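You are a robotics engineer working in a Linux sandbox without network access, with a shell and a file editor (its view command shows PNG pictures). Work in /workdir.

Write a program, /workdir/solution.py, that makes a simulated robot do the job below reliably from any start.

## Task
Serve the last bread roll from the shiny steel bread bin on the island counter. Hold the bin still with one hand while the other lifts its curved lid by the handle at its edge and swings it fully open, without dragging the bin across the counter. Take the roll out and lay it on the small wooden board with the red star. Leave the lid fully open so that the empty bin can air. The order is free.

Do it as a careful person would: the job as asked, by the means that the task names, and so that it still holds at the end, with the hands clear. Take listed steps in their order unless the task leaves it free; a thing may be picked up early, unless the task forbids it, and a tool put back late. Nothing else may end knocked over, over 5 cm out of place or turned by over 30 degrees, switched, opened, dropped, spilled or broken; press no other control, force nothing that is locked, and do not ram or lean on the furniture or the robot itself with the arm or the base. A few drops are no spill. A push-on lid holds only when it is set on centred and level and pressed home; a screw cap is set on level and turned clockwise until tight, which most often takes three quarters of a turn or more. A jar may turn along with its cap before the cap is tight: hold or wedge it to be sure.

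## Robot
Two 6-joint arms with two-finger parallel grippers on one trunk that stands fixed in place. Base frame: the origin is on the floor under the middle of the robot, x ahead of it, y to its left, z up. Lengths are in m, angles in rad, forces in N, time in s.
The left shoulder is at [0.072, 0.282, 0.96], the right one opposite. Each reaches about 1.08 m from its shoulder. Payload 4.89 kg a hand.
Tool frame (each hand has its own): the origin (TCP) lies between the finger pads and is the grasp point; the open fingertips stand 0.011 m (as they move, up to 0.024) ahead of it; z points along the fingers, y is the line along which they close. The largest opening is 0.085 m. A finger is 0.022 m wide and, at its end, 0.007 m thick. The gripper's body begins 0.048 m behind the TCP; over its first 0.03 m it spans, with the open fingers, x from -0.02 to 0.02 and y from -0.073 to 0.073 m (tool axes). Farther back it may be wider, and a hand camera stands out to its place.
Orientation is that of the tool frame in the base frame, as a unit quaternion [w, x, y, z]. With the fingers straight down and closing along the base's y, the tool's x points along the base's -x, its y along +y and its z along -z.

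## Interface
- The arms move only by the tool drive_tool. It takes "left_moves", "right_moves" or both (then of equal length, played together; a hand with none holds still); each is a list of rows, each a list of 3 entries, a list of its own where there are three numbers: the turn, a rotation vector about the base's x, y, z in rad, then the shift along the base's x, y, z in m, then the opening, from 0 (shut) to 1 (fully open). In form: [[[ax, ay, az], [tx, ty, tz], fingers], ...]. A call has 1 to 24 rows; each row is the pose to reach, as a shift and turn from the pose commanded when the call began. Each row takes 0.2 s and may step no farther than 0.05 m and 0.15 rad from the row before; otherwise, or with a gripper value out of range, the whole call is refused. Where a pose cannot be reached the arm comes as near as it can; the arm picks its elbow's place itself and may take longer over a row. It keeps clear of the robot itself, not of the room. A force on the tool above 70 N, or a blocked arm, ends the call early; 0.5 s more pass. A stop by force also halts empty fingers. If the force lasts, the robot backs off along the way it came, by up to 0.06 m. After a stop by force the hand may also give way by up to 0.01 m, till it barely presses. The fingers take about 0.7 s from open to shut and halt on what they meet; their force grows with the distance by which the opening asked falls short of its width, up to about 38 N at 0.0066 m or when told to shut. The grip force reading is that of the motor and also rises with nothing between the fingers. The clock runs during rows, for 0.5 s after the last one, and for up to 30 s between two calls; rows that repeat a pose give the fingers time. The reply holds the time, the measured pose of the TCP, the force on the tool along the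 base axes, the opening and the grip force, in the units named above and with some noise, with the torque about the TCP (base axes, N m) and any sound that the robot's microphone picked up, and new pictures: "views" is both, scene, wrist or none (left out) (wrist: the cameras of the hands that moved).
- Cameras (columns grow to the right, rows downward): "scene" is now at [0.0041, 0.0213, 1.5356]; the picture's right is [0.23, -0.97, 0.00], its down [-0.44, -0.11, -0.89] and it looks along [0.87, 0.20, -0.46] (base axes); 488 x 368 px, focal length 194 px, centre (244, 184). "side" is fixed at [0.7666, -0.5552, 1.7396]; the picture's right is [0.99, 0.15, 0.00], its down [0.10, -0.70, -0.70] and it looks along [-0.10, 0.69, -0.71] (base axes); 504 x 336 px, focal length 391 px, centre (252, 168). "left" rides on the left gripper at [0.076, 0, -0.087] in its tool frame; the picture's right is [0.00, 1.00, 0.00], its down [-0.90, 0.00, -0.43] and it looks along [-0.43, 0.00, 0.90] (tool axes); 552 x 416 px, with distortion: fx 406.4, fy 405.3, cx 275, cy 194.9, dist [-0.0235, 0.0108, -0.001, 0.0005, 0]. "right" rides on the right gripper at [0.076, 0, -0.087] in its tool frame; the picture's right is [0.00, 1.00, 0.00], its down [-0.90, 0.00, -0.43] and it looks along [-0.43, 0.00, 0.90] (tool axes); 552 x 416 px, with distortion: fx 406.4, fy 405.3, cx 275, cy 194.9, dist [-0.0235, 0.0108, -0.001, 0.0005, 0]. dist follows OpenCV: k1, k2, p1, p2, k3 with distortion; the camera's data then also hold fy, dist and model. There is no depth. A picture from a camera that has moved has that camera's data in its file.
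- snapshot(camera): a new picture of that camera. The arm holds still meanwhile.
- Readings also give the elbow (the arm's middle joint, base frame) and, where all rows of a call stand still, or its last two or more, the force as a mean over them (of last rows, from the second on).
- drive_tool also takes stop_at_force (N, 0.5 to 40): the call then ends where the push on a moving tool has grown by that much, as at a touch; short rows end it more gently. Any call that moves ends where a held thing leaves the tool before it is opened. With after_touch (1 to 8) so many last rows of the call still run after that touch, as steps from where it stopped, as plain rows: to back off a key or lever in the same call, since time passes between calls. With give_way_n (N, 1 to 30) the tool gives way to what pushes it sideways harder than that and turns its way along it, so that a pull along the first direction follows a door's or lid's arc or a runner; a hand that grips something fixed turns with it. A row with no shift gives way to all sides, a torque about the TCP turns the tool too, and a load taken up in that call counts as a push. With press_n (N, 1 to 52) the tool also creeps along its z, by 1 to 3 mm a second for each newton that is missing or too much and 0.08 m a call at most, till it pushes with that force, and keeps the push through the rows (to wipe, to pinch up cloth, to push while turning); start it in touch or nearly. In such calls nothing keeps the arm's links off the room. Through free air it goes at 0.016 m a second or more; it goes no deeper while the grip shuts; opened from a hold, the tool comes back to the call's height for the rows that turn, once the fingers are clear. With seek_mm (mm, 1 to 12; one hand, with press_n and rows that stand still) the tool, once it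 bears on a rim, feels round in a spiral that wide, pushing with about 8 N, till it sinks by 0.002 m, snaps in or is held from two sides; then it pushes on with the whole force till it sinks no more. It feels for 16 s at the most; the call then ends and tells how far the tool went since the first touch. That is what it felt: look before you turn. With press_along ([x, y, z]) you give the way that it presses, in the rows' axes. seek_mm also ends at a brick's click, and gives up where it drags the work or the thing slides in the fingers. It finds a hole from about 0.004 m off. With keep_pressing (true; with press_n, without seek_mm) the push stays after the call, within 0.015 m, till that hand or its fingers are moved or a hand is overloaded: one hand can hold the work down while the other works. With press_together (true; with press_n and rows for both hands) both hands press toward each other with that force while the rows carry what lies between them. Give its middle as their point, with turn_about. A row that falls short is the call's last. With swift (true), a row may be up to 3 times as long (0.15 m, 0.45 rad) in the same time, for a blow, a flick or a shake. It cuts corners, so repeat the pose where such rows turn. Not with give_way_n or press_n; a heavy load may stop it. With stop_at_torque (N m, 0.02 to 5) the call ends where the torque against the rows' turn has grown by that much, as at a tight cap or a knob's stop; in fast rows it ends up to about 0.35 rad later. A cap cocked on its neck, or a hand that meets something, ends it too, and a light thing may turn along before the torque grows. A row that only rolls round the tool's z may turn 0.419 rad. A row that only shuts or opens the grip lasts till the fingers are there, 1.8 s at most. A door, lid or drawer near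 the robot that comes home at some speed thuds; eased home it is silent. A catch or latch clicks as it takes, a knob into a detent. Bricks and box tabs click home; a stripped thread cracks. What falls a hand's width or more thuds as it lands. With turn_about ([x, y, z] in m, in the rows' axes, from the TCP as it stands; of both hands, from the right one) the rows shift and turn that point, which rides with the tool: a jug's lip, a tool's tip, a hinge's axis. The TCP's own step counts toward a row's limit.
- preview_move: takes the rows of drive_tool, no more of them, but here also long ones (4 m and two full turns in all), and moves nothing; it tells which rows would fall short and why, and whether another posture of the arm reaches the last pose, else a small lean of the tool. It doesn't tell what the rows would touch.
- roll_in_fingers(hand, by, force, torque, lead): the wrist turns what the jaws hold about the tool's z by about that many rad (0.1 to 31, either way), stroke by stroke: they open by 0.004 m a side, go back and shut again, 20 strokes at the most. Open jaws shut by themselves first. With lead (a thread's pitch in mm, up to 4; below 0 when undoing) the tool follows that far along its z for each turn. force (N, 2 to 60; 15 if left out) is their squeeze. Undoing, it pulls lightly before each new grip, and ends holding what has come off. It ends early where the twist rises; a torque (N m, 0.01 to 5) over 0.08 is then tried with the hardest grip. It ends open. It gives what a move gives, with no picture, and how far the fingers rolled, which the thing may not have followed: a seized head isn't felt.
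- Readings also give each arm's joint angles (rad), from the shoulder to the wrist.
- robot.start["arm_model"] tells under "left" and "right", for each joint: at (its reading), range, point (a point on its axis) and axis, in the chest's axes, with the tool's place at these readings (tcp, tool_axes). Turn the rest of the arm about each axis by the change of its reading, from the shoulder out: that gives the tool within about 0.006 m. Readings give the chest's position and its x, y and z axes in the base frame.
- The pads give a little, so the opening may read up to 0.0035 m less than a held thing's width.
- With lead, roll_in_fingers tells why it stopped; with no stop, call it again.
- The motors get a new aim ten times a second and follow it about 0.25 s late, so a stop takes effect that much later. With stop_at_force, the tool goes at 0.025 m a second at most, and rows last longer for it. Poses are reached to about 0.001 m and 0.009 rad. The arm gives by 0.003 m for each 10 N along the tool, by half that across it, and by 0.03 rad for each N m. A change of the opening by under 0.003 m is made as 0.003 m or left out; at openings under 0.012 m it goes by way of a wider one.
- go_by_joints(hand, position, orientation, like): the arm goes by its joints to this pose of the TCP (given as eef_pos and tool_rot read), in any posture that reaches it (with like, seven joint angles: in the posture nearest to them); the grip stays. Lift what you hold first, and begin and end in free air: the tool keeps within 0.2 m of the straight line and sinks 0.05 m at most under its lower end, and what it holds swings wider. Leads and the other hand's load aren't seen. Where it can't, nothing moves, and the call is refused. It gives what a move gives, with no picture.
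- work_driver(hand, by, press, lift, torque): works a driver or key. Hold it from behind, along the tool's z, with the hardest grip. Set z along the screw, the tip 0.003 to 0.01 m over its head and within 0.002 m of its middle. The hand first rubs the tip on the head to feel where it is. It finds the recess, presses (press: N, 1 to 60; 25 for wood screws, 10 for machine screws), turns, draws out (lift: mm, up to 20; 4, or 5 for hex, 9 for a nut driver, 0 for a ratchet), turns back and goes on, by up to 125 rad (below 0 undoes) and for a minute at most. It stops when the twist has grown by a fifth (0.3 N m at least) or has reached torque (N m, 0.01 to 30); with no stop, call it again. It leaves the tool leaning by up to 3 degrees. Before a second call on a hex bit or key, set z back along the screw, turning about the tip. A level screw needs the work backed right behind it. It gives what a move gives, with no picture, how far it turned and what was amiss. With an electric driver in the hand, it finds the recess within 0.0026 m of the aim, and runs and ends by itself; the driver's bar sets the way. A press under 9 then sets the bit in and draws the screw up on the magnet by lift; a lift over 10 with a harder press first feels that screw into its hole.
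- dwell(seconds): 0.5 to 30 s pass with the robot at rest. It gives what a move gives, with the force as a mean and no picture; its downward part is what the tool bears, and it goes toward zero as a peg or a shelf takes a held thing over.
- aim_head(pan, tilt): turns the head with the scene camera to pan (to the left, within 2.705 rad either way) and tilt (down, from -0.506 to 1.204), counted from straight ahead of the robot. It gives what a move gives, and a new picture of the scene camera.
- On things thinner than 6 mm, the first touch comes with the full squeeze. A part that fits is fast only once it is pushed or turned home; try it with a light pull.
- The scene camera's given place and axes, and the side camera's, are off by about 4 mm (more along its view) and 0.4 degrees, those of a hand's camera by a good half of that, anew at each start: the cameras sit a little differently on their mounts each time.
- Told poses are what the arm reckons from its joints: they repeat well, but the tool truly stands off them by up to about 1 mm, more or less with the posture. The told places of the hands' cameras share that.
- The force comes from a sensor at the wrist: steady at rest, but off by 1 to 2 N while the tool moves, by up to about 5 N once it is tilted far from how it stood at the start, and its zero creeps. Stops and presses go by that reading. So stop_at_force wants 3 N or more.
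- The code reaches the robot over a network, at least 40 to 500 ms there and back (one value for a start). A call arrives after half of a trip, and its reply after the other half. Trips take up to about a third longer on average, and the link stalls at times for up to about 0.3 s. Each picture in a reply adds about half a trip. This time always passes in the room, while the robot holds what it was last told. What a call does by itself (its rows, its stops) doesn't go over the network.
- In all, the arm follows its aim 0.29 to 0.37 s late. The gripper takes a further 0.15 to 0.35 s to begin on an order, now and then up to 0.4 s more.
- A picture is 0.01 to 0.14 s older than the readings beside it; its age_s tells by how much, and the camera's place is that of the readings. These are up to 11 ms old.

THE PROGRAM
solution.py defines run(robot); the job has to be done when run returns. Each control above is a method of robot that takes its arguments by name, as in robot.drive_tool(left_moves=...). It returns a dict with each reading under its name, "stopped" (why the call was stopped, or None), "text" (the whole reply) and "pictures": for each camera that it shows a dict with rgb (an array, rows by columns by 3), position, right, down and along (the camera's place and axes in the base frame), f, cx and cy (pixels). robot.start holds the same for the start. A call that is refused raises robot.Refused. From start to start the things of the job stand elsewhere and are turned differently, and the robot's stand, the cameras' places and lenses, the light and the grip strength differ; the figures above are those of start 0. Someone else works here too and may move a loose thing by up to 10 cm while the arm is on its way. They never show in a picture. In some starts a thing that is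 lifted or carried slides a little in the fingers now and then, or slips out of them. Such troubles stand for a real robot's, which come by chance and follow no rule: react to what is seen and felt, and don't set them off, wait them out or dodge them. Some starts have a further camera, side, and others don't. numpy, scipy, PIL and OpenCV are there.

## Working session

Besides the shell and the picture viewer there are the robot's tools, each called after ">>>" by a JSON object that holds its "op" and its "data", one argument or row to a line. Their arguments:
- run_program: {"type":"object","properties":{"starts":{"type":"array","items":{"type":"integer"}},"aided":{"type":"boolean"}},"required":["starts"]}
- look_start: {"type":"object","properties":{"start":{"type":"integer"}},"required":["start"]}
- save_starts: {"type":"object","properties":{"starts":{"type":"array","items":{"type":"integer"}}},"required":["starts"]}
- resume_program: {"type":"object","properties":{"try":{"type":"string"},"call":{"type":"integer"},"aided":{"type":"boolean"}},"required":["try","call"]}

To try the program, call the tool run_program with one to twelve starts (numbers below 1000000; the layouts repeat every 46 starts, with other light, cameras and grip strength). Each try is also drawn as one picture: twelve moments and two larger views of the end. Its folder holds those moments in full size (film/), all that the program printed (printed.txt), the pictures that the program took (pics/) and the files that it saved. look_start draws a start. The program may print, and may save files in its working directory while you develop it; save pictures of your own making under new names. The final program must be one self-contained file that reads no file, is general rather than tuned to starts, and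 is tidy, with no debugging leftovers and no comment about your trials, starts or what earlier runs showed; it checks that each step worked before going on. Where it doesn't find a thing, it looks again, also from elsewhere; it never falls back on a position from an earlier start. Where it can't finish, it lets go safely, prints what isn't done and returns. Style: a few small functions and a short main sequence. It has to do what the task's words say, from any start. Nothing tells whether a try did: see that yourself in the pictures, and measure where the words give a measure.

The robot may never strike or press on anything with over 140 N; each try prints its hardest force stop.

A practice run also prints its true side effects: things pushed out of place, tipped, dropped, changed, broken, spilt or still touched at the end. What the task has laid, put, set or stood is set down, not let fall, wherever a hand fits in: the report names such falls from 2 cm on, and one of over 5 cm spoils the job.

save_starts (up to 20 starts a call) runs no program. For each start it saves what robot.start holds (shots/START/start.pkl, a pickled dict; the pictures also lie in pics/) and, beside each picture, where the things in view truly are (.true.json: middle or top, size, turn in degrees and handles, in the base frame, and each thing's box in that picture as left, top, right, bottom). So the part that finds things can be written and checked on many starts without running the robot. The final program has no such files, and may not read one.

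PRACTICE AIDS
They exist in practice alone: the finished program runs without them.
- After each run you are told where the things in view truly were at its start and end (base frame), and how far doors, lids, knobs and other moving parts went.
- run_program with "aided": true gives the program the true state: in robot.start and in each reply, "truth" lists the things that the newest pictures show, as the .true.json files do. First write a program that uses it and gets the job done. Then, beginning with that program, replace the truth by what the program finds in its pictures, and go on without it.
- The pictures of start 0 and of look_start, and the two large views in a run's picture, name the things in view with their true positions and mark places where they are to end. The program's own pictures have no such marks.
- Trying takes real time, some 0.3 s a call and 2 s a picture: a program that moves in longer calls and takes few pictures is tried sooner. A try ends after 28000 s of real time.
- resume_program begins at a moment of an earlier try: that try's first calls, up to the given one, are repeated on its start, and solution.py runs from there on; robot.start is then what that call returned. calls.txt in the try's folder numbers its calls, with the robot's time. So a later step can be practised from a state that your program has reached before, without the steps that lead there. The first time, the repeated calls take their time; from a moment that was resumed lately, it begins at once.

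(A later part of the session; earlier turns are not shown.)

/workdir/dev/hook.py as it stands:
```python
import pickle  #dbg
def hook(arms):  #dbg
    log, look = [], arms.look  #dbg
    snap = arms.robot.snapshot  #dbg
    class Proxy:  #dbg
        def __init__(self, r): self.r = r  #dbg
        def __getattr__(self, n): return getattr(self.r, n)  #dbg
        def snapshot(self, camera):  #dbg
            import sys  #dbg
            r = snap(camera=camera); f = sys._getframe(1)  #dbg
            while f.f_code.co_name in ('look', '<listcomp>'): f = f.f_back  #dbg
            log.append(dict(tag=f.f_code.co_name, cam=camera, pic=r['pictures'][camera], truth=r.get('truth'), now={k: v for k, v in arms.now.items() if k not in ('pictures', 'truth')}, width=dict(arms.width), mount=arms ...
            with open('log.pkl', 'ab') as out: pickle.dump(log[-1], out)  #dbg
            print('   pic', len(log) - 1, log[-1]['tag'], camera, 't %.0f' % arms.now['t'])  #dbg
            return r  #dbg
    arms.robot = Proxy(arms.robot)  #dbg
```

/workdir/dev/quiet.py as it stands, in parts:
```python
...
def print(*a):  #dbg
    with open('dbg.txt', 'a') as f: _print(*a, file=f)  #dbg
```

```bash
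cd /workdir && cmp solution.py dev/final_v1.py && echo same && wc -l solution.py && grep -nE "open\(|pickle|truth|imwrite|\.save\(" solution.py; ls | head -50; d=$(find . -maxdepth 3 -type d -name '028_start38' | head -1); echo $d; ls $d; cat $d/printed.txt | head -40; cut -c1-220 $d/calls.txt | head -120
```

```text
same
1020 solution.py
dev
dev_bak1
dev_bak2
dev_bak3
pics
runs
shots
solution.py
start0
./runs/028_start38
calls.txt
film
film.png
pics
printed.txt
solution.py
Done: the roll lies on the board and the lid is fully open.
1 2.2 s drive_tool
2 4.9 s drive_tool
3 5.1 s snapshot
4 5.5 s snapshot
5 5.8 s snapshot
6 6.1 s snapshot
7 21.4 s drive_tool
8 22.6 s drive_tool
9 26.1 s drive_tool
10 26.3 s snapshot
11 26.6 s snapshot
12 30.2 s drive_tool
13 31.4 s dwell
14 34.6 s drive_tool
15 35.8 s dwell
16 37.5 s drive_tool
17 38.7 s dwell
18 41.2 s drive_tool
19 42.4 s dwell
20 48.8 s drive_tool
21 50.3 s drive_tool
22 51.7 s drive_tool
23 55.5 s drive_tool
24 57.0 s drive_tool
25 58.6 s drive_tool
26 62.5 s drive_tool
27 64.0 s drive_tool
28 65.5 s drive_tool
29 69.2 s drive_tool
30 70.6 s drive_tool
31 72.4 s drive_tool
32 75.8 s drive_tool
33 77.1 s drive_tool
34 78.6 s drive_tool
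35 80.3 s drive_tool
36 85.8 s drive_tool
37 89.2 s drive_tool
38 89.4 s snapshot
39 89.7 s snapshot
40 90.1 s snapshot
41 90.4 s snapshot
42 94.1 s drive_tool
43 94.3 s snapshot
44 105.6 s drive_tool
45 108.3 s drive_tool
46 111.7 s drive_tool
47 114.6 s drive_tool
48 114.8 s snapshot
49 117.8 s drive_tool
50 119.5 s drive_tool
51 121.1 s drive_tool
52 123.0 s drive_tool
53 125.0 s drive_tool
54 126.2 s dwell
55 132.1 s drive_tool
56 137.8 s drive_tool
57 143.2 s drive_tool
58 144.4 s dwell
59 144.6 s snapshot
60 144.9 s snapshot
61 145.2 s snapshot
62 145.5 s snapshot
63 149.3 s drive_tool
64 150.5 s dwell
65 156.1 s drive_tool
66 157.3 s dwell
67 159.0 s drive_tool
68 161.1 s drive_tool
69 166.9 s drive_tool
70 172.7 s drive_tool
71 174.2 s drive_tool
72 174.4 s snapshot
73 174.7 s snapshot
74 175.0 s snapshot
75 175.3 s snapshot
76 179.7 s drive_tool
77 179.8 s snapshot
78 183.1 s drive_tool
79 183.2 s snapshot
80 183.6 s snapshot
81 183.9 s snapshot
82 184.2 s snapshot
```

```bash
cd /workdir && cat > solution.py <<'EOF'
def run(robot):
    s = robot.start
    for k in ("t", "left_eef_pos", "left_contact_force", "left_gripper_width", "right_eef_pos", "right_contact_force", "right_gripper_width"):
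        print(k, s.get(k))
    print(s.get("text", "")[:400])
EOF
```

```text
(no output)
```

>>> {"op": "resume_program", "data": {
  "try": "028_start38",
  "call": 19
}}

```text
start 38: the program ran to its end; ended at 42 s after 0 calls; force stops 0; side effects: bread bin is still touched; picture: runs/029_start38/film.png
truly, at the start (base frame, m): bread bin middle [0.825, 0.195, 1.029], turned -123.0 degrees; bread bin lid middle [0.762, 0.236, 1.06], turned to -0.0 degrees (shut 0.0, open 82.0); breakfast board middle [0.917, -0.119, 0.956], turned 2.0 degrees
truly, at the end (base frame, m): bread bin middle [0.825, 0.195, 1.029], turned -123.0 degrees; bread bin lid middle [0.762, 0.236, 1.06], turned to -0.0 degrees (shut 0.0, open 82.0); breakfast board middle [0.917, -0.119, 0.956], turned 2.0 degrees; tin cupboard top drawer middle [0.757, 0.075, 0.811], slid to 0.0 (shut 0.0, open 0.225); apple middle [0.863, -0.339, 0.988], turned 140.0 degrees
truly, parts that move: bread bin lid turns from 0 (shut) to 82 (open) degrees: -0 at the start, -0 to -0 on the way, -0 at the end; tin cupboard top drawer slides from 0 (shut) to 225 (open) mm: 0 at the start, 0 to 0 on the way, 0 at the end
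t 42.4
left_eef_pos [0.625, 0.32, 1.0634]
left_contact_force [1.1, 3.9, 0.3]
left_gripper_width 0.026
right_eef_pos [0.7298, 0.0576, 1.132]
right_contact_force [3.1, -2.9, 31.1]
right_gripper_width 0.0
t: 42.4
left_eef_pos: [0.625, 0.32, 1.0634]
left_tool_rot: [0.451, 0.753, 0.413, 0.245]
left_contact_force: [1.1, 3.9, 0.3]
left_mean force: [1.07, 3.66, 0.16]
left_moment: [-0.32, 0.26, -0.48]
left_gripper_width: 0.026
left_finger_force: 0.1
left_joint angles: [-0.393, 0.045, 0.0, 2.32, 3.176, 0.761, -2.168]
left_elbow: [0.0801, 0.4209, 1.3852]
right_eef_pos: [0.7298, 0.0576, 1.132]
right_tool_ro
```

>>> {"op": "resume_program", "data": {
  "try": "028_start38",
  "call": 37
}}

```text
start 38: the program ran to its end; ended at 89 s after 0 calls; force stops 0; side effects: none; picture: runs/030_start38/film.png
truly, at the start (base frame, m): bread bin middle [0.825, 0.195, 1.029], turned -123.0 degrees; bread bin lid middle [0.762, 0.236, 1.06], turned to -0.0 degrees (shut 0.0, open 82.0); breakfast board middle [0.917, -0.119, 0.956], turned 2.0 degrees
truly, at the end (base frame, m): bread bin middle [0.825, 0.195, 1.029], turned -123.0 degrees; bread bin lid middle [0.883, 0.158, 1.065], turned to 82.0 degrees (shut 0.0, open 82.0); bread roll middle [0.845, 0.267, 0.981]; breakfast board middle [0.917, -0.119, 0.956], turned 2.0 degrees
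truly, parts that move: bread bin lid turns from 0 (shut) to 82 (open) degrees: -0 at the start, -0 to 82 on the way, 82 at the end; tin cupboard top drawer slides from 0 (shut) to 225 (open) mm: 0 at the start, 0 to 0 on the way, 0 at the end
t 89.2
left_eef_pos [0.6438, 0.2834, 1.3734]
left_contact_force [0.0, 0.4, -0.3]
left_gripper_width 0.0852
right_eef_pos [0.6427, -0.1716, 1.3755]
right_contact_force [1.2, -0.7, -0.6]
right_gripper_width 0.0852
t: 89.2
left_eef_pos: [0.6438, 0.2834, 1.3734]
left_tool_rot: [0.049, -0.005, 0.993, -0.103]
left_contact_force: [0.0, 0.4, -0.3]
left_moment: [-0.09, 0.02, -0.02]
left_gripper_width: 0.0852
left_finger_force: 0.1
left_joint angles: [-0.084, 0.339, 0.0, 0.572, 0.993, 1.358, -0.066]
left_elbow: [0.2011, 0.425, 1.3612]
right_eef_pos: [0.6427, -0.1716, 1.3755]
right_tool_rot: [0.04, 0.008, 0.983, 0.1
```

>>> {"op": "resume_program", "data": {
  "try": "028_start38",
  "call": 49
}}

```text
start 38: the program ran to its end; ended at 118 s after 0 calls; force stops 0; side effects: none; picture: runs/031_start38/film.png
truly, at the start (base frame, m): bread bin middle [0.825, 0.195, 1.029], turned -123.0 degrees; bread bin lid middle [0.762, 0.236, 1.06], turned to -0.0 degrees (shut 0.0, open 82.0); breakfast board middle [0.917, -0.119, 0.956], turned 2.0 degrees
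truly, at the end (base frame, m): bread bin middle [0.825, 0.195, 1.029], turned -123.0 degrees; bread bin lid middle [0.883, 0.158, 1.065], turned to 82.0 degrees (shut 0.0, open 82.0); bread roll middle [0.845, 0.267, 0.981]; breakfast board middle [0.917, -0.119, 0.956], turned 2.0 degrees; tin cupboard top drawer middle [0.757, 0.075, 0.811], slid to 0.0 (shut 0.0, open 0.225); dispenser lid middle [1.25, 0.285, 0.865], turned 80.0 degrees
truly, parts that move: bread bin lid turns from 0 (shut) to 82 (open) degrees: -0 at the start, -0 to 82 on the way, 82 at the end; tin cupboard top drawer slides from 0 (shut) to 225 (open) mm: 0 at the start, 0 to 0 on the way, 0 at the end
t 117.8
left_eef_pos [0.8355, 0.2651, 0.9852]
left_contact_force [2.1, 2.9, -0.2]
left_gripper_width 0.0852
right_eef_pos [0.6423, -0.1706, 1.3757]
right_contact_force [1.4, -1.0, -1.0]
right_gripper_width 0.0852
t: 117.8
left_eef_pos: [0.8355, 0.2651, 0.9852]
left_tool_rot: [-0.073, 0.847, 0.247, 0.465]
left_contact_force: [2.1, 2.9, -0.2]
left_moment: [-0.3, 0.22, -0.14]
left_gripper_width: 0.0852
left_finger_force: 0.1
left_joint angles: [0.175, 0.665, 0.0, 1.604, 3.156, 2.068, -2.641]
left_elbow: [0.3171, 0.368, 1.2942]
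right_eef_pos: [0.6423, -0.1706, 1.3757]
right_tool_rot: [0.039, 0.007, 0.983, 0.18
```

>>> {"op": "resume_program", "data": {
  "try": "028_start38",
  "call": 54
}}

```text
start 38: the program ran to its end; ended at 126 s after 0 calls; force stops 0; side effects: roll is still touched; picture: runs/032_start38/film.png
truly, at the start (base frame, m): bread bin middle [0.825, 0.195, 1.029], turned -123.0 degrees; bread bin lid middle [0.762, 0.236, 1.06], turned to -0.0 degrees (shut 0.0, open 82.0); breakfast board middle [0.917, -0.119, 0.956], turned 2.0 degrees
truly, at the end (base frame, m): bread bin middle [0.825, 0.195, 1.029], turned -123.0 degrees; bread bin lid middle [0.883, 0.158, 1.065], turned to 82.0 degrees (shut 0.0, open 82.0); bread roll middle [0.733, 0.292, 1.058]; breakfast board middle [0.917, -0.119, 0.956], turned 2.0 degrees; tin cupboard top drawer middle [0.757, 0.075, 0.811], slid to 0.0 (shut 0.0, open 0.225)
truly, parts that move: bread bin lid turns from 0 (shut) to 82 (open) degrees: -0 at the start, -0 to 82 on the way, 82 at the end; tin cupboard top drawer slides from 0 (shut) to 225 (open) mm: 0 at the start, 0 to 0 on the way, 0 at the end
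t 126.2
left_eef_pos [0.7199, 0.2856, 1.0672]
left_contact_force [2.7, 2.6, -0.9]
left_gripper_width 0.0476
right_eef_pos [0.6422, -0.1704, 1.3756]
right_contact_force [0.6, -1.2, -1.0]
right_gripper_width 0.0852
t: 126.2
left_eef_pos: [0.7199, 0.2856, 1.0672]
left_tool_rot: [-0.073, 0.847, 0.247, 0.465]
left_contact_force: [2.7, 2.6, -0.9]
left_mean force: [2.9, 2.67, -0.83]
left_moment: [-0.24, 0.23, -0.07]
left_gripper_width: 0.0476
left_finger_force: 1.8
left_joint angles: [0.175, 0.321, 0.0, 1.904, 3.112, 2.068, -2.641]
left_elbow: [0.1911, 0.3899, 1.3632]
right_eef_pos: [0.6422, -0.1704, 1.3756]
righ
```

>>> {"op": "resume_program", "data": {
  "try": "028_start38",
  "call": 58
}}

```text
start 38: the program ran to its end; ended at 144 s after 0 calls; force stops 0; side effects: roll is still touched; picture: runs/033_start38/film.png
truly, at the start (base frame, m): bread bin middle [0.825, 0.195, 1.029], turned -123.0 degrees; bread bin lid middle [0.762, 0.236, 1.06], turned to -0.0 degrees (shut 0.0, open 82.0); breakfast board middle [0.917, -0.119, 0.956], turned 2.0 degrees
truly, at the end (base frame, m): bread bin middle [0.825, 0.195, 1.029], turned -123.0 degrees; bread bin lid middle [0.883, 0.158, 1.065], turned to 82.0 degrees (shut 0.0, open 82.0); bread roll middle [0.897, -0.143, 1.024]; breakfast board middle [0.917, -0.119, 0.956], turned 2.0 degrees; apple middle [0.863, -0.339, 0.988], turned 140.0 degrees; fruit bowl middle [0.84, -0.38, 0.993], turned 90.0 degrees; apple middle [0.793, -0.38, 0.988], turned 90.0 degrees; apple middle [0.864, -0.42, 0.988], turned -170.0 degrees; tin cupboard top drawer middle [0.757, 0.075, 0.811], slid to 0.0 (shut 0.0, open 0.225)
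truly, parts that move: bread bin lid turns from 0 (shut) to 82 (open) degrees: -0 at the start, -0 to 82 on the way, 82 at the end; tin cupboard top drawer slides from 0 (shut) to 225 (open) mm: 0 at the start, 0 to 0 on the way, 0 at the end
t 144.4
left_eef_pos [0.8826, -0.1444, 1.0339]
left_contact_force [2.3, 3.0, -0.7]
left_gripper_width 0.0476
right_eef_pos [0.6422, -0.1705, 1.3756]
right_contact_force [0.7, -0.6, -0.7]
right_gripper_width 0.0852
t: 144.4
left_eef_pos: [0.8826, -0.1444, 1.0339]
left_tool_rot: [0.008, 0.875, 0.097, 0.473]
left_contact_force: [2.3, 3.0, -0.7]
left_mean force: [2.4, 3.06, -0.51]
left_moment: [-0.32, 0.26, -0.28]
left_gripper_width: 0.0476
left_finger_force: 1.8
left_joint angles: [0.597, 1.147, 0.0, 0.536, 2.541, 2.131, -2.587]
left_elbow: [0.3771, 0.1969, 1.1352]
right_eef_pos: [0.6422, -0.1705, 1.3756]
righ
```

```bash
cd /workdir && cp dev/final_v1.py solution.py && ls dev && cat dev/mk.sh && sed -n 1,520p dev/final_v1.py
```

```text
a.txt
b.txt
base.py
build.sh
collect.py
collect2.py
data.py
ed.py
final_v1.py
hook.py
inject.py
kin.py
kinds.py
m1.py
m2.py
m3.py
m4.py
m5.py
m6.py
m7.py
m8.py
mk.sh
mont.py
o.txt
ov.py
p1_geom.py
p2_plan.py
p3_motion.py
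p4_view.py
p5_find.py
p6_job.py
quiet.py
scene_a.png
showlog.py
side_a.png
side_b.png
sl.py
summ.py
sv.py
t3.py
t4.py
t5.py
t6.py
t7.py
truth.py
v.png
v1.py
v10.py
v11.py
v12.py
v13.py
v14.py
v15.py
v16.py
v17.py
v18.py
v19.py
v2.py
v20.py
v21.py
v22.py
v23.py
v3.py
v4.py
v5.py
v6.py
v7.py
v8.py
v9.py
v_a.png
vis.py
way.txt
x1.py
x2.py
#!/bin/bash
cd /workdir/dev && ./build.sh p1_geom.py quiet.py hook.py p2_plan.py p4_view.py p5_find.py p3_motion.py p6_job.py
"""Serve the bread roll from the bread bin and leave the bin's lid fully open.

The things are found by fitting their known shapes to the pictures. One hand presses down on an end wall of the bin
while the other swings the lid by its handle. Then the better placed hand takes the roll gently and lays it on the
board. Each step is checked by touch or by a new look, and is repeated if it did not work.
"""
from collections import namedtuple
from functools import lru_cache, partial, reduce

import cv2
import numpy as np
from scipy.spatial.transform import Rotation

rad = np.radians
UP = np.array([0.0, 0.0, 1.0])
SIDE = {"left": 1.0, "right": -1.0}
OTHER = {"left": "right", "right": "left"}

# The robot: link lengths, and joint ranges less a margin that also keeps off the singular postures.
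UPPER_ARM, FOREARM, WRIST_OFFSET, WRIST, HAND, JAW = 0.425, 0.392, 0.134, 0.1, 0.242, 0.085
Q_MIN = np.array([-1.5, -1.2, 0.22, 0.4, 0.3, -2.98])
Q_MAX = np.array([1.5, 1.7, 2.6, 4.4, 2.8, 2.98])
CAMERA_AT, CAMERA_TILT = np.array([0.076, 0.0, -0.087]), np.arcsin(0.43)

# The things: heights in the base frame, radii about the lid's hinge, angles up from the bin's front.
COUNTER_Z, BIN_FLOOR_Z, BOARD_Z, HINGE_Z = 0.95, 0.96, 0.962, 0.98
BIN_HALF, WALL_R, LID_R, BAR_R = 0.16, 0.128, 0.125, 0.146
BAR_SHUT, LID_TRAVEL = rad(13.2), rad(82)
ROLL_HALF, ROLL_RISE, SQUEEZE = np.array([0.043, 0.033, 0.023]), 0.021, 0.68
BOARD_HALF, STAR_AT = np.array([0.089, 0.054]), 0.06
BOWL_R, BOWL_Z, ABOVE_ALL = 0.145, 1.037, 1.15


# ---------------------------------------------------------------- geometry

def dot(a, b):
    return np.sum(a * b, -1)


def norm(v):
    return np.linalg.norm(v, axis=-1)


def unit(v):
    return v / (norm(v)[..., None] + 1e-12)


def mix(a, b, angle):
    """The direction that lies by `angle` from a toward b."""
    angle = np.asarray(angle)[..., None]
    return a * np.cos(angle) + b * np.sin(angle)


def heading(angle):
    return mix(np.array([1.0, 0, 0]), np.array([0, 1.0, 0]), angle)


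def frame(z, x):
    """Tool axes (as columns) with this z and, as nearly as may be, this x."""
    z, x = np.broadcast_arrays(unit(z), x)
    x = unit(x - dot(x, z)[..., None] * z)
    return np.stack([x, np.cross(z, x), z], -1)


def grid(*values):
    """Every combination of the values, one flat array for each."""
    return [g.ravel() for g in np.meshgrid(*values, indexing="ij")]


class Flat:
    """A thing that lies level, with its middle at (x, y, z) and its own x toward yaw."""

    def __init__(self, x, y, yaw, z):
        self.pose, self.centre, self.axes = np.array([x, y, yaw]), np.array([x, y, z]), frame(UP, heading(yaw))

    def local(self, points):
        return (points - self.centre) @ self.axes


class Bin(Flat):
    """The bread bin, centred on its hinge and facing along its own x, with its lid `opened` by an angle."""

    def __init__(self, x, y, facing, opened=0.0):
        super().__init__(x, y, facing, HINGE_Z)
        self.opened, (self.front, self.axis, _) = opened, self.axes.T

    def at(self, angle, radius, along=0.0):
        return (self.centre + np.asarray(radius)[..., None] * mix(self.front, UP, angle)
                + np.asarray(along)[..., None] * self.axis)

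    def holds(self, points):
        return (np.abs(self.local(points)[..., :2]) < [WALL_R, BIN_HALF]).all(-1)

    def distance(self, points, swinging=False):
        """Distance of points from the bin; while the lid swings it counts as solid and without its handle."""
        f, a, h = np.moveaxis(self.local(points), -1, 0)
        r, beyond = np.hypot(f, np.maximum(h, 0)), np.abs(a) - BIN_HALF
        body = r - LID_R
        if self.opened > LID_TRAVEL / 2 and not swinging:
            edge = np.hypot(f - 0.122 * np.cos(self.opened), h - 0.122 * np.sin(self.opened)) - 0.004
            back = np.where(np.arctan2(np.maximum(h, 0), f) > self.opened, np.abs(r - 0.119) - 0.007, edge)
            sill = slab(np.abs(f - 0.124) - 0.004, h)
            body = np.minimum(np.minimum(back, sill), slab(np.abs(f) - WALL_R, points[..., 2] - BIN_FLOOR_Z))
        bar = np.hypot(f - 0.138 * np.cos(BAR_SHUT + self.opened), h - 0.138 * np.sin(BAR_SHUT + self.opened))
        walls, handle = slab(r - WALL_R, np.abs(beyond + 0.004) - 0.004), slab(bar - 0.013, np.abs(a) - 0.043)
        return np.min([slab(body, beyond), walls] + ([] if swinging else [handle]), 0)


class Counter:
    """What is known of the things on the counter."""

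    bin = board = bowl = bare = None

    def height(self, points):
        """The height of what a thing would lie on at these places."""
        return np.where(self.bin.holds(points), BIN_FLOOR_Z, np.where(self.on_board(points), BOARD_Z, COUNTER_Z))

    def on_board(self, points, margin=0.0):
        return (np.abs(self.board.local(points)[..., :2]) < BOARD_HALF - margin).all(-1)

    def distance(self, points, swinging=False):
        """Distance of points from the counter and the things on it; before these are found, from all that is low."""
        z = points[..., 2]
        parts = [z - COUNTER_Z]
        parts.append(self.bin.distance(points, swinging) if self.bin else slab(0.45 - points[..., 0], z - ABOVE_ALL))
        if self.board:
            parts.append(slab((np.abs(self.board.local(points)[..., :2]) - BOARD_HALF).max(-1), z - BOARD_Z))
        if self.bowl:
            parts.append(slab(norm(self.bowl.local(points)[..., :2]) - BOWL_R - 0.012, z - BOWL_Z - 0.01))
        return np.min(parts, 0)


def slab(a, b):
    """Signed distance from the overlap of two bodies at right angles."""
    return np.hypot(np.maximum(a, 0), np.maximum(b, 0)) + np.minimum(np.maximum(a, b), 0)


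# ---------------------------------------------------------------- the arms' model

def shoulder(hand):
    return np.array([0.06, 0.42 * SIDE[hand], 0.96])


def joints_for(hand, p, R):
    """The six joint angles (elbow up) that put the tool at p, R."""
    s, x, z = SIDE[hand], R[..., 0], R[..., 2]
    c = p - HAND * z - shoulder(hand)
    pan = np.arctan2(c[..., 1], c[..., 0]) + s * np.arcsin(np.minimum(WRIST_OFFSET / norm(c[..., :2]), 1))
    out, side = heading(pan), heading(pan + np.pi / 2)
    w = unit(np.cross(z, side))
    u, h = dot(c - WRIST * w, out), (c - WRIST * w)[..., 2]
    q3 = np.arccos(np.clip((u * u + h * h - UPPER_ARM ** 2 - FOREARM ** 2) / (2 * UPPER_ARM * FOREARM), -1, 1))
    q2 = np.arctan2(u, h) - np.arctan2(FOREARM * np.sin(q3), UPPER_ARM + FOREARM * np.cos(q3))
    q4 = (q2 + q3 + np.pi / 2 - np.arctan2(dot(w, out), w[..., 2]) + 1.3) % (2 * np.pi) - 1.3
    q5 = np.arccos(np.clip(-s * dot(z, side), -1, 1))
    q6 = np.arctan2(s * dot(np.cross(w, x), z), -dot(w, x))
    return np.stack([-s * pan, q2, q3, q4, q5, q6], -1)


def links(hand, q):
    """For joint angles q: the tool's p and R, the elbow, the forearm's end, the inward and the wrist's direction."""
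    s, (q1, q2, q3, q4, q5, q6) = SIDE[hand], np.moveaxis(q, -1, 0)
    out, inward = heading(-s * q1), heading(-s * (q1 + np.pi / 2))
    elbow = shoulder(hand) + UPPER_ARM * mix(UP, out, q2)
    end = elbow + FOREARM * mix(UP, out, q2 + q3)
    w = mix(UP, out, q2 + q3 - q4 + np.pi / 2)
    z = mix(inward, s * np.cross(inward, w), -q5)
    R = frame(z, mix(-w, s * np.cross(z, w), q6))
    return end + WRIST_OFFSET * inward + WRIST * w + HAND * z, R, elbow, end, inward, w


def fingertip(width):
    """How far the fingertips stand ahead of the TCP at this opening."""
    return np.sqrt(0.0575 ** 2 - (width / 2 - 0.0057) ** 2) - 0.0333


def hand_balls(width):
    """The hand as balls (x, y, z, radius) in the tool frame; the first twelve are the finger pads."""
    g, tip = width / 2, fingertip(width)
    knuckle = np.array([0.061 - 0.006 * (1 - width / JAW), -0.064 - 0.022 * width / JAW])
    joint = np.array([g + 0.024, tip - 0.051])
    finger = [(0.007, g + 0.0035, tip - back, 0.004) for back in (0.004, 0.013, 0.022)]
    finger += [(0.005, g + 0.008, tip - 0.031, 0.008), (0.009, g + 0.008, tip - 0.047, 0.011),
               (0.007, *joint, 0.009), (0.005, *(joint + knuckle) / 2, 0.011), (0.005, *knuckle, 0.012)]
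    balls = [(x * i, y * j, z, r) for x, y, z, r in finger for i in (1, -1) for j in (1, -1)]
    balls += [(0, 0.022, -0.085, 0.026), (0, -0.022, -0.085, 0.026), (0.05, 0, -0.11, 0.016), (0.083, 0, -0.102, 0.027)]
    flange = [(0.115, 0.042), (0.15, 0.043), (0.19, 0.045), (0.23, 0.048), (0.265, 0.05)]
    return np.array(balls + [(0, 0, -back, r) for back, r in flange])


def arm_balls(hand, q, width):
    """Centres and radii of the balls that make up a hand and its arm."""
    p, R, elbow, end, inward, w = links(hand, q)
    local = hand_balls(width)
    wrist, upper = end + WRIST_OFFSET * inward, elbow + 0.138 * inward
    balls = [(wrist + t * w, 0.048) for t in (-0.02, 0.02, 0.06)]
    balls += [(end + t * inward, 0.048) for t in (-0.015, 0.03, 0.08)]
    balls += [(end + t * (elbow - end), 0.046 + 0.02 * t) for t in (0.15, 0.3, 0.45, 0.6, 0.8, 1)]
    balls += [(upper + t * (shoulder(hand) - elbow), 0.07) for t in (0, 0.25, 0.5)]
    centres = np.concatenate([p[..., None, :] + local[:, :3] @ np.swapaxes(R, -1, -2),
                              np.stack([c for c, _ in balls], -2)], -2)
    return centres, np.concatenate([local[:, 3], [r for _, r in balls]])


def joint_room(q):
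    """How far the nearest joint is from the end of its range; below 0 where the pose is out of reach."""
    return np.minimum(q - Q_MIN, Q_MAX - q).min(-1)


def wrist_room(hand, q, width):
    """How far the hand is from where the robot stops it, lest it meet the end of its own forearm."""
    p, R, _, end, inward, _ = links(hand, q)
    balls = hand_balls(width)
    balls = balls[balls[:, 2] > -0.112]
    return (norm(balls[:, :3] - (end - 0.015 * inward - p)[..., None, :] @ R) - balls[:, 3]).min(-1) - 0.072


def arm_gap(first, second):
    """Least distance between two arms given as balls."""
    (a, ra), (b, rb) = first, second
    squares = dot(a, a)[..., :, None] + dot(b, b)[..., None, :] - 2 * a @ np.swapaxes(b, -1, -2)
    return (np.sqrt(np.maximum(squares, 0)) - ra[:, None] - rb).min((-1, -2))


# ---------------------------------------------------------------- planning

PADS, HOPELESS = 12, 100
Opening = namedtuple("Opening", "cost holder opener hold swing")
Carry = namedtuple("Carry", "cost hand path R")
Spots = namedtuple("Spots", "centre cost")


def strain(margin, wanted):
    """A cost that grows as a margin shrinks below what is wanted, and is prohibitive below 0."""
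    return np.maximum(1 - margin / wanted, 0) ** 2 + HOPELESS * (margin < 0)


def pose_cost(hand, p, R, width, distance, wanted=0.012):
    """The cost of tool poses for reach and clearance, the finger pads' own clearance, and the joint angles."""
    q = joints_for(hand, p, R)
    centres, radii = arm_balls(hand, q, width)
    gaps = distance(centres) - radii
    cost = strain(joint_room(q), 0.35) + strain(wrist_room(hand, q, width), 0.008)
    cost += strain(gaps[..., PADS:].min(-1) - 0.003, wanted)
    return cost, gaps[..., :PADS].min(-1), q


def hold_pose(bin_, end, angle, turn, rise, lean, camera):
    """The shut fingertips' edge laid across an end wall's rim, rising inward so that it clears the lid."""
    normal, tangent = mix(bin_.front, UP, angle), mix(UP, -bin_.front, angle)
    edge = mix(mix(-end[..., None] * bin_.axis, tangent, turn), normal, rise)
    square = frame(edge, -normal)
    R = frame(mix(square[..., 0], square[..., 1], lean), edge * camera[..., None])
    across = 0.007 * np.sign(-dot(R[..., 1], square[..., 0]))[..., None] * R[..., 1]
    return bin_.at(angle, WALL_R, end * (BIN_HALF - 0.002)) - fingertip(0) * R[..., 2] + across, R


def swing_pose(bin_, skew, first, last, camera, opened):
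    """The hand on the handle's bar with the lid `opened`; its slope to the lid goes from first to last."""
    slope = BAR_SHUT + opened + first + (last - first) * opened / LID_TRAVEL
    z = -mix(mix(bin_.front, UP, slope), bin_.axis, skew)
    return bin_.at(BAR_SHUT + opened, BAR_R) - (fingertip(0.01) - 0.011) * z, frame(z, camera[..., None] * bin_.axis)


def plan_opening(counter):
    """Choose which hand holds the bin and how, and how the other one swings the lid."""
    bin_, distance = counter.bin, partial(counter.distance, swinging=True)
    holds = grid([1, -1], rad([75, 90]), rad([-22, 0, 22]), rad([18, 28]), rad(np.arange(-72, 73, 12)), [1, -1])
    swings = grid(rad(np.arange(-50, 51, 10)), rad([0, 15, 30, 45]), rad([-60, -50, -40, -30, -15, 0]), [1, -1])
    hold_p, hold_R = hold_pose(bin_, *holds)
    swing_p, swing_R = swing_pose(bin_, *(v[:, None] for v in swings), np.linspace(bin_.opened, LID_TRAVEL, 5))
    plans = []
    for holder, opener in OTHER.items():
        cost, _, hold_q = pose_cost(holder, hold_p, hold_R, 0, distance)
        hold_cost = (cost + strain(joint_room(joints_for(holder, hold_p + 0.06 * UP, hold_R)), 0.1)
                     + 0.6 * np.cos(holds[1]) + 0.4 * holds[2] ** 2 + holds[3] ** 2 + 0.15 * (holds[5] > 0))
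        cost, pads, swing_q = pose_cost(opener, swing_p, swing_R, 0.022, distance)
        swing_cost = ((cost + strain(pads + 0.001, 0.005)).max(-1) + HOPELESS * (np.ptp(swing_q[..., 5], axis=1) > 3)
                      + 0.8 * swings[0] ** 2 + 0.5 * swings[1] ** 2 + 0.3 * swings[2] ** 2)
        best_swings = np.argsort(swing_cost)[:60]
        swinging = arm_balls(opener, swing_q[best_swings], 0.01)
        for h in np.argsort(hold_cost)[:60]:
            gap = arm_gap(arm_balls(holder, hold_q[h], 0), swinging).min(-1)
            total = hold_cost[h] + swing_cost[best_swings] + 2 * strain(gap - 0.015, 0.06)
            s = best_swings[total.argmin()]
            plans.append(Opening(total.min(), holder, opener, [v[h] for v in holds], [v[s] for v in swings]))
    return min(plans, key=lambda plan: plan.cost)


def camera_pose(eye, target, x):
    """The tool pose that puts the hand's camera at eye, looking at target, the tool's x toward x."""
    R = frame(target - eye, x) @ Rotation.from_rotvec([0, CAMERA_TILT, 0]).as_matrix()
    return eye - R @ CAMERA_AT, R


def plan_look(hand, target, counter, q_now):
    """The cost and the tool pose of the best close view of target."""
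    around, rise, reach, spin = grid(rad(np.arange(0, 360, 15)), rad([40, 50, 60, 70]), [0.3, 0.36],
                                     rad(np.arange(0, 360, 30)))
    toward = mix(heading(around), UP, rise)
    upright = frame(-toward, -UP)
    p, R = camera_pose(target + reach[:, None] * toward, target, mix(upright[..., 0], upright[..., 1], spin))
    cost, pads, q = pose_cost(hand, p, R, JAW, counter.distance, 0.04)
    ranges = np.linspace(0.04, 0.2, 5)
    sight = (counter.distance(target + ranges[:, None] * toward[:, None]) / ranges).min(-1)
    cost += strain(pads - 0.015, 0.04) + 3 * strain(sight - 0.1, 0.6) + (rise - rad(60)) ** 2 + 0.05 * norm(q - q_now)
    return cost.min(), p[cost.argmin()], R[cost.argmin()]


def roll_distance(points, roll):
    """Distance of points from the roll, taken as an ellipsoid."""
    d = roll.local(points) / ROLL_HALF
    return norm(d) * (norm(d) - 1) / (norm(d / ROLL_HALF) + 1e-9)


def grasps(hand, roll, distance):
    """The most promising tool poses for taking the roll, best across its width, and their costs."""
    askew, bank, tilt, camera, back = grid(rad(np.arange(-90, 90, 5)), rad([-12, -6, 0, 6, 12]),
                                           rad(np.arange(-70, 71, 7)), [1, -1], [0.003, 0.008])
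    y = mix(heading(roll.pose[2] + np.pi / 2 - askew), UP, bank)
    down = frame(y, -UP)
    z = mix(down[..., 0], down[..., 1], tilt)
    p, R = roll.centre - back[:, None] * z, frame(z, camera[:, None] * np.cross(y, z))
    cost, pads, _ = pose_cost(hand, p, R, JAW, distance)
    pads = np.minimum(pads, pose_cost(hand, p, R, SQUEEZE * 2 * ROLL_HALF[1], distance)[1])
    cost += strain(pads - 0.001, 0.006) + 0.9 * np.sin(askew) ** 2 + bank ** 2 + 20 * back
    best = np.argsort(cost)[:300]
    return p[best], R[best], cost[best]


def ways_out(hand, p, R, roll, counter):
    """For each grasp, the best three legs to leave with the roll (and, backwards, to come), and their cost."""
    bin_, distance = counter.bin, counter.distance
    swerve, rise, home = grid(rad([-45, -20, 0, 20, 45]), rad([0, 25, 50]), [0, 0.8])
    first = mix(-R[:, None, :, 2], R[:, None, :, 0], swerve)
    if bin_.holds(roll.centre):
        homeward = home[:, None] * unit(shoulder(hand) - roll.centre)
        later = unit(mix(bin_.front, UP, rise) + homeward / 2), unit(mix(bin_.front, UP, rad(55)) + homeward)
    else:
        later = first, first
    legs = np.stack(np.broadcast_arrays(0.04 * first, 0.05 * later[0], 0.06 * later[1]), -2)
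    shifts = np.cumsum(np.repeat(legs / 2, 2, -2), -2)
    ps, Rs = p[:, None, None] + shifts, R[:, None, None]
    cost, pads, _ = pose_cost(hand, ps, np.broadcast_to(Rs, ps.shape + (3,)), JAW, distance)
    fingers = hand_balls(JAW)[:32]
    graze = roll_distance(ps[..., None, :] + fingers[:, :3] @ np.swapaxes(Rs, -1, -2), roll) - fingers[:, 3]
    cost = ((cost + strain(pads - 0.001, 0.006)).max(-1) + strain(graze[:, :, 1:].min((-1, -2)) - 0.001, 0.006)
            + strain(distance(roll.centre + shifts[:, :, 2:]).min(-1) - 0.03, 0.014)
            + strain(first[..., 2] - 0.1, 0.4) + 0.05 * swerve ** 2)
    best = np.arange(len(p)), cost.argmin(-1)
    return ps[best][:, 1::2], cost[best]


def plan_drop(hand, offset, R, spots, distance):
    """For grasps (offset of the TCP from the roll, R): the best tool pose to lay the roll on one of the spots."""
    turn, k = grid(rad(np.arange(0, 360, 10)), np.arange(len(spots.centre)))
    about = Rotation.from_rotvec(turn[:, None] * UP).as_matrix()
    ps, Rs = spots.centre[k] + (about @ offset[:, None, :, None])[..., 0], about @ R[:, None]
    cost = spots.cost[k] + strain(joint_room(joints_for(hand, above(ps, Rs), Rs)), 0.1)
    near = cost < HOPELESS
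    fit, pads, _ = pose_cost(hand, ps[near], Rs[near], JAW, distance, 0.025)
    cost[near] += fit + strain(pads, 0.008)
    best = np.arange(len(offset)), cost.argmin(-1)
    return ps[best], Rs[best], cost[best]


def above(p, R):
    """Where the hand waits before it lays the roll down, and withdraws to."""
    return p + 0.03 * UP - 0.03 * R[..., 2]


def landing_spots(counter, detour=None):
    """Where the roll's middle may go: over the board or, at the cost of a detour, over the bare counter."""
    shift = np.array([0, -0.02, 0.02, -0.035, 0.035])
    centre, cost = counter.board.centre + shift[:, None] * counter.board.axes[:, 0], 250 * shift ** 2
    if detour:
        centre, cost = np.vstack([centre, counter.bare]), np.r_[cost, detour + 0.05 * np.arange(len(counter.bare))]
    return Spots(centre + ROLL_RISE * UP, cost)


def plan_carry(roll, spots, counter):
    """The best hand, grasp and way out to bring the roll to one of the spots."""
    plans = []
    for hand in SIDE:
        p, R, cost = grasps(hand, roll, counter.distance)
        way, way_cost = ways_out(hand, p, R, roll, counter)
        drop_cost = plan_drop(hand, p - roll.centre, R, spots, counter.distance)[2]
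        k = (cost + way_cost + drop_cost).argmin()
        plans.append(Carry((cost + way_cost + drop_cost)[k], hand, np.vstack([p[k], way[k]]), R[k]))
    return min(plans, key=lambda plan: plan.cost)


# ---------------------------------------------------------------- seeing

class View:
    """A picture without lens distortion, its camera, and what it shows where the robot is not in the way."""

    def __init__(self, picture, shift=0.0, robot_balls=()):
        self.eye = np.array(picture["position"]) + shift
        self.axes = np.array([picture["right"], picture["down"], picture["along"]])
        fx, fy = picture["f"], picture.get("fy", picture["f"])
        self.K = np.array([[fx, 0, picture["cx"]], [0, fy, picture["cy"]], [0, 0, 1]])
        self.rgb = cv2.undistort(picture["rgb"], self.K, np.array(picture.get("dist", np.zeros(5)))).astype(np.float32)
        self.free = self.unhidden(robot_balls)
        self.tone = cv2.GaussianBlur(np.log(self.rgb + 15), (0, 0), 0.9)
        self.warmth, self.redness = self.tone[..., 0] - self.tone[..., 2], self.tone[..., 0] - self.tone[..., 1]
        # Each pixel's edge as a vector at twice the gradient's angle, weak and strong edges alike.
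        down, right = np.gradient(self.tone, axis=(0, 1))
        edges = np.stack([(right ** 2 - down ** 2).sum(-1), (2 * right * down).sum(-1)], -1)
        self.edges = edges * (self.free / (cv2.GaussianBlur(norm(edges), (0, 0), 3) + 3e-4))[..., None]

    def unhidden(self, robot_balls):
        """1 for each pixel that is off the picture's border and not hidden by the robot, else 0."""
        free = np.pad(np.ones(np.subtract(self.rgb.shape[:2], 12), np.float32), 6)
        shell = unit(np.random.default_rng(0).normal(size=(80, 3)))
        for centres, radii in robot_balls:
            for centre, radius in zip(centres, radii + 0.005):
                if (centre - self.eye) @ self.axes[2] > radius + 0.005:
                    cv2.fillConvexPoly(free, cv2.convexHull(self.pixels(centre + radius * shell).astype(np.int32)), 0)
        return free

    def pixels(self, points):
        p = (points - self.eye).astype(np.float32) @ (self.K @ self.axes).T.astype(np.float32)
        return p[..., :2] / np.maximum(p[..., 2:], 1e-3)

    def sample(self, image, points, spread=0.0):
        """The image's values where the points appear, blurred over about `spread` metres; 0 outside it."""
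        sigma = np.clip(spread * self.K[0, 0] / norm(points[..., 0, :] - self.eye).mean(), 0.6, 12)
        uv = self.pixels(points).reshape(-1, points.shape[-2], 2)
        values = cv2.remap(cv2.GaussianBlur(image, (0, 0), sigma), uv, None, cv2.INTER_LINEAR)
        return values.reshape(points.shape[:-1] + image.shape[2:])

    def agreement(self, points, tangents, spread):
        """How well the picture's edges run along these tangents at these points: about 1 if so, 0 by chance."""
        u, v = np.moveaxis(self.pixels(points + 0.001 * tangents) - self.pixels(points), -1, 0)
        e = self.sample(self.edges, points, spread)
        return (e[..., 0] * (v * v - u * u) - 2 * e[..., 1] * u * v) / (u * u + v * v + 1e-6)


def ramp(value, low, high):
    return np.clip((value - low) / (high - low), 0, 1)


def climb(score, start, spreads, steps):
    """The nearby peak of a score, followed from a blurred match down to a sharp one, and its height."""
    offsets = np.unique(np.stack(grid(*[np.arange(-3, 4)] * 3), -1) * steps, axis=0)
    for spread in spreads:
        for step in (spread, spread / 3):
            heights = score(start + step * offsets, spread)
            start = start + step * offsets[heights.argmax()]
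    return start, heights.max()


def search(score, xs, ys, yaws, spreads, steps):
    """The best pose (x, y, yaw) near the given ones, either way round, and its score."""
    poses = np.stack(grid(xs, ys, yaws), -1)
    heights = np.concatenate([score(part, spreads[0]) for part in np.array_split(poses, len(poses) // 3000 + 1)])
    peaks = []
    for _ in range(3):
        best = poses[heights.argmax()]
        heights[(norm((poses - best)[:, :2]) < 0.025) & (np.abs(np.sin(poses[:, 2] - best[2])) < 0.3)] = -np.inf
        peaks += [climb(score, best + [0, 0, flip], spreads[1:], steps) for flip in (0, np.pi)]
    return max(peaks, key=lambda peak: peak[1])


def place(points, poses, shift=1):
    """Points (or, without shift, directions) of a thing's own frame for each of its poses (x, y, yaw)."""
    return points @ np.swapaxes(frame(UP, heading(poses[:, 2])), 1, 2) + poses[:, None] * [shift, shift, 0]


def strokes(ends, count):
    """Points along straight strokes, given by their ends, and the tangents there."""
    a, b = np.moveaxis(np.array(ends, float), -2, 0)
    share = (np.arange(count)[:, None, None] + 0.5) / count
    return (a + share * (b - a)).reshape(-1, 3), np.tile(unit(b - a), (count, 1))


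def mount_error(picture, p, R):
    """How far a hand's camera sits off its told place (tool axes), from where it sees the open finger pads."""
    x, inner, rubber, outer, root, tip = 0.0112, 0.0427, 0.0444, 0.0494, -0.0261, 0.0085
    pad = np.array([[(x, outer, root), (x, outer, tip)], [(x, rubber, root), (x, rubber, tip)],
                    [(x, rubber, tip), (x, outer, tip)], [(x, rubber, root), (x, outer, root)],
                    [(0.008, inner, 0.0115), (-0.006, inner, 0.0115)],
                    [(-0.0106, inner, -0.014), (-0.0106, inner, 0.0045)]])
    points, tangents = strokes(np.vstack([pad, pad * [1, -1, 1]]), 10)
    view = View(picture)

    def score(errors, spread):
        return view.agreement(p + (points - errors[:, None]) @ R.T, tangents @ R.T, spread).mean(-1)

    error, height = climb(score, np.zeros(3), (0.001, 0.0002), 2.5)
    return error if height > 1 else np.zeros(3)


@lru_cache
def bin_edges(opened):
    """The bin's edges in its own frame: points, tangents, the side each is seen from, and the handle's thickness."""
    bin_, parts = Bin(0, 0, 0), []

    def add(ends, count, face, radius=0.0):
        points, tangents = strokes(ends, count)
        faces = np.tile(np.broadcast_to(face, (len(ends), 3)), (count, 1))
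        parts.append((points, tangents, faces, np.full(len(points), radius)))

    lid, back = opened + rad(np.arange(0.2, 100, 16)), rad(np.arange(106.4, 170, 15.2))
    angles = np.r_[lid, back[back > lid[-1]]]
    radii = np.where(angles > lid[-1], 0.1175, LID_R)
    add(bin_.at(angles[:, None], radii[:, None], [-0.15, 0.15]), 5, mix(bin_.front, UP, angles))
    arc, bar = rad(np.arange(0, 180, 15)), BAR_SHUT + opened
    radial, outward = mix(bin_.front, UP, arc + rad(7.5)), mix(bin_.front, UP, bar) + 0.5 * UP
    for s in (1, -1):
        add([[(0.124 * s, -0.15, BIN_FLOOR_Z), (0.124 * s, 0.15, BIN_FLOOR_Z)]], 5, s * bin_.front)
        add([[(-0.12, 0.1605 * s, 0.961), (0.12, 0.1605 * s, 0.961)]], 8, s * bin_.axis)
        for along, face in ((0.151, radial), (0.1605, radial), (0.1605, s * bin_.axis)):
            add(bin_.at(arc[:, None] + rad([0, 15]), WALL_R + 0.001, s * along), 1, face)
        add([bin_.at(bar, BAR_R, [-0.033, 0.033])], 5, outward, 0.0045 * s)
        add(bin_.at(bar, [0.128, 0.14], [[-0.038], [0.038]]), 2, outward, 0.0045 * s)
    return [np.concatenate(part) for part in zip(*parts)]
```

```bash
cd /workdir && cat > solution.py <<'EOF'
def run(robot):
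    s = robot.start
    for k in ("t", "left_eef_pos", "left_tool_rot", "left_contact_force", "left_gripper_width", "left_joint angles", "left_elbow", "right_eef_pos"):
        print(k, s.get(k))
EOF
```

```text
(no output)
```

>>> {"op": "resume_program", "data": {
  "try": "028_start38",
  "call": 64
}}

```text
start 38: the program ran to its end; ended at 151 s after 0 calls; force stops 0; side effects: roll is still touched; picture: runs/034_start38/film.png
truly, at the start (base frame, m): bread bin middle [0.825, 0.195, 1.029], turned -123.0 degrees; bread bin lid middle [0.762, 0.236, 1.06], turned to -0.0 degrees (shut 0.0, open 82.0); breakfast board middle [0.917, -0.119, 0.956], turned 2.0 degrees
truly, at the end (base frame, m): bread bin middle [0.825, 0.195, 1.029], turned -123.0 degrees; bread bin lid middle [0.883, 0.158, 1.065], turned to 82.0 degrees (shut 0.0, open 82.0); bread roll middle [0.921, -0.14, 0.998]; breakfast board middle [0.917, -0.119, 0.956], turned 2.0 degrees; apple middle [0.863, -0.339, 0.988], turned 140.0 degrees; fruit bowl middle [0.84, -0.38, 0.993], turned 90.0 degrees; apple middle [0.793, -0.38, 0.988], turned 90.0 degrees; apple middle [0.864, -0.42, 0.988], turned -170.0 degrees; tin cupboard top drawer middle [0.757, 0.075, 0.811], slid to 0.0 (shut 0.0, open 0.225)
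truly, parts that move: bread bin lid turns from 0 (shut) to 82 (open) degrees: -0 at the start, -0 to 82 on the way, 82 at the end; tin cupboard top drawer slides from 0 (shut) to 225 (open) mm: 0 at the start, 0 to 0 on the way, 0 at the end
t 150.5
left_eef_pos [0.9071, -0.1419, 1.0078]
left_tool_rot [0.005, 0.877, 0.097, 0.47]
left_contact_force [1.8, 3.2, -0.7]
left_gripper_width 0.0476
left_joint angles [0.578, 1.25, 0.0, 0.389, 2.501, 2.117, -2.601]
left_elbow [0.3941, 0.1939, 1.0942]
right_eef_pos [0.6423, -0.1705, 1.3756]
```

>>> {"op": "resume_program", "data": {
  "try": "028_start38",
  "call": 68
}}

```text
start 38: the program ran to its end; ended at 161 s after 0 calls; force stops 0; side effects: none; picture: runs/035_start38/film.png
truly, at the start (base frame, m): bread bin middle [0.825, 0.195, 1.029], turned -123.0 degrees; bread bin lid middle [0.762, 0.236, 1.06], turned to -0.0 degrees (shut 0.0, open 82.0); breakfast board middle [0.917, -0.119, 0.956], turned 2.0 degrees
truly, at the end (base frame, m): bread bin middle [0.825, 0.195, 1.029], turned -123.0 degrees; bread bin lid middle [0.883, 0.158, 1.065], turned to 82.0 degrees (shut 0.0, open 82.0); bread roll middle [0.92, -0.14, 0.982]; breakfast board middle [0.917, -0.119, 0.956], turned 2.0 degrees; apple middle [0.863, -0.339, 0.988], turned 140.0 degrees; fruit bowl middle [0.84, -0.38, 0.993], turned 90.0 degrees; apple middle [0.793, -0.38, 0.988], turned 90.0 degrees; apple middle [0.864, -0.42, 0.988], turned -170.0 degrees; tin cupboard top drawer middle [0.757, 0.075, 0.811], slid to 0.0 (shut 0.0, open 0.225)
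truly, parts that move: bread bin lid turns from 0 (shut) to 82 (open) degrees: -0 at the start, -0 to 82 on the way, 82 at the end; tin cupboard top drawer slides from 0 (shut) to 225 (open) mm: 0 at the start, 0 to 0 on the way, 0 at the end
t 161.1
left_eef_pos [0.8822, -0.1441, 1.0336]
left_tool_rot [0.006, 0.877, 0.096, 0.471]
left_contact_force [2.2, 3.3, -1.0]
left_gripper_width 0.0852
left_joint angles [0.597, 1.145, 0.0, 0.534, 2.534, 2.131, -2.587]
left_elbow [0.3761, 0.197, 1.1352]
right_eef_pos [0.6423, -0.1706, 1.3756]
```

>>> {"op": "resume_program", "data": {
  "try": "028_start38",
  "call": 71
}}

```text
start 38: the program ran to its end; ended at 174 s after 0 calls; force stops 0; side effects: none; picture: runs/036_start38/film.png
truly, at the start (base frame, m): bread bin middle [0.825, 0.195, 1.029], turned -123.0 degrees; bread bin lid middle [0.762, 0.236, 1.06], turned to -0.0 degrees (shut 0.0, open 82.0); breakfast board middle [0.917, -0.119, 0.956], turned 2.0 degrees
truly, at the end (base frame, m): bread bin middle [0.828, 0.201, 1.029], turned -123.0 degrees; bread bin lid middle [0.886, 0.163, 1.065], turned to 82.0 degrees (shut 0.0, open 82.0); bread roll middle [0.92, -0.14, 0.982]; breakfast board middle [0.917, -0.119, 0.956], turned 2.0 degrees
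truly, parts that move: bread bin lid turns from 0 (shut) to 82 (open) degrees: -0 at the start, -0 to 82 on the way, 82 at the end; tin cupboard top drawer slides from 0 (shut) to 225 (open) mm: 0 at the start, 0 to 0 on the way, 0 at the end
t 174.2
left_eef_pos [0.645, 0.2842, 1.3711]
left_tool_rot [0.051, -0.003, 0.994, -0.101]
left_contact_force [-0.1, 0.6, 0.0]
left_gripper_width 0.0852
left_joint angles [-0.084, 0.332, 0.0, 0.592, 1.011, 1.36, -0.068]
left_elbow [0.1981, 0.425, 1.3622]
right_eef_pos [0.6424, -0.1705, 1.3756]
```

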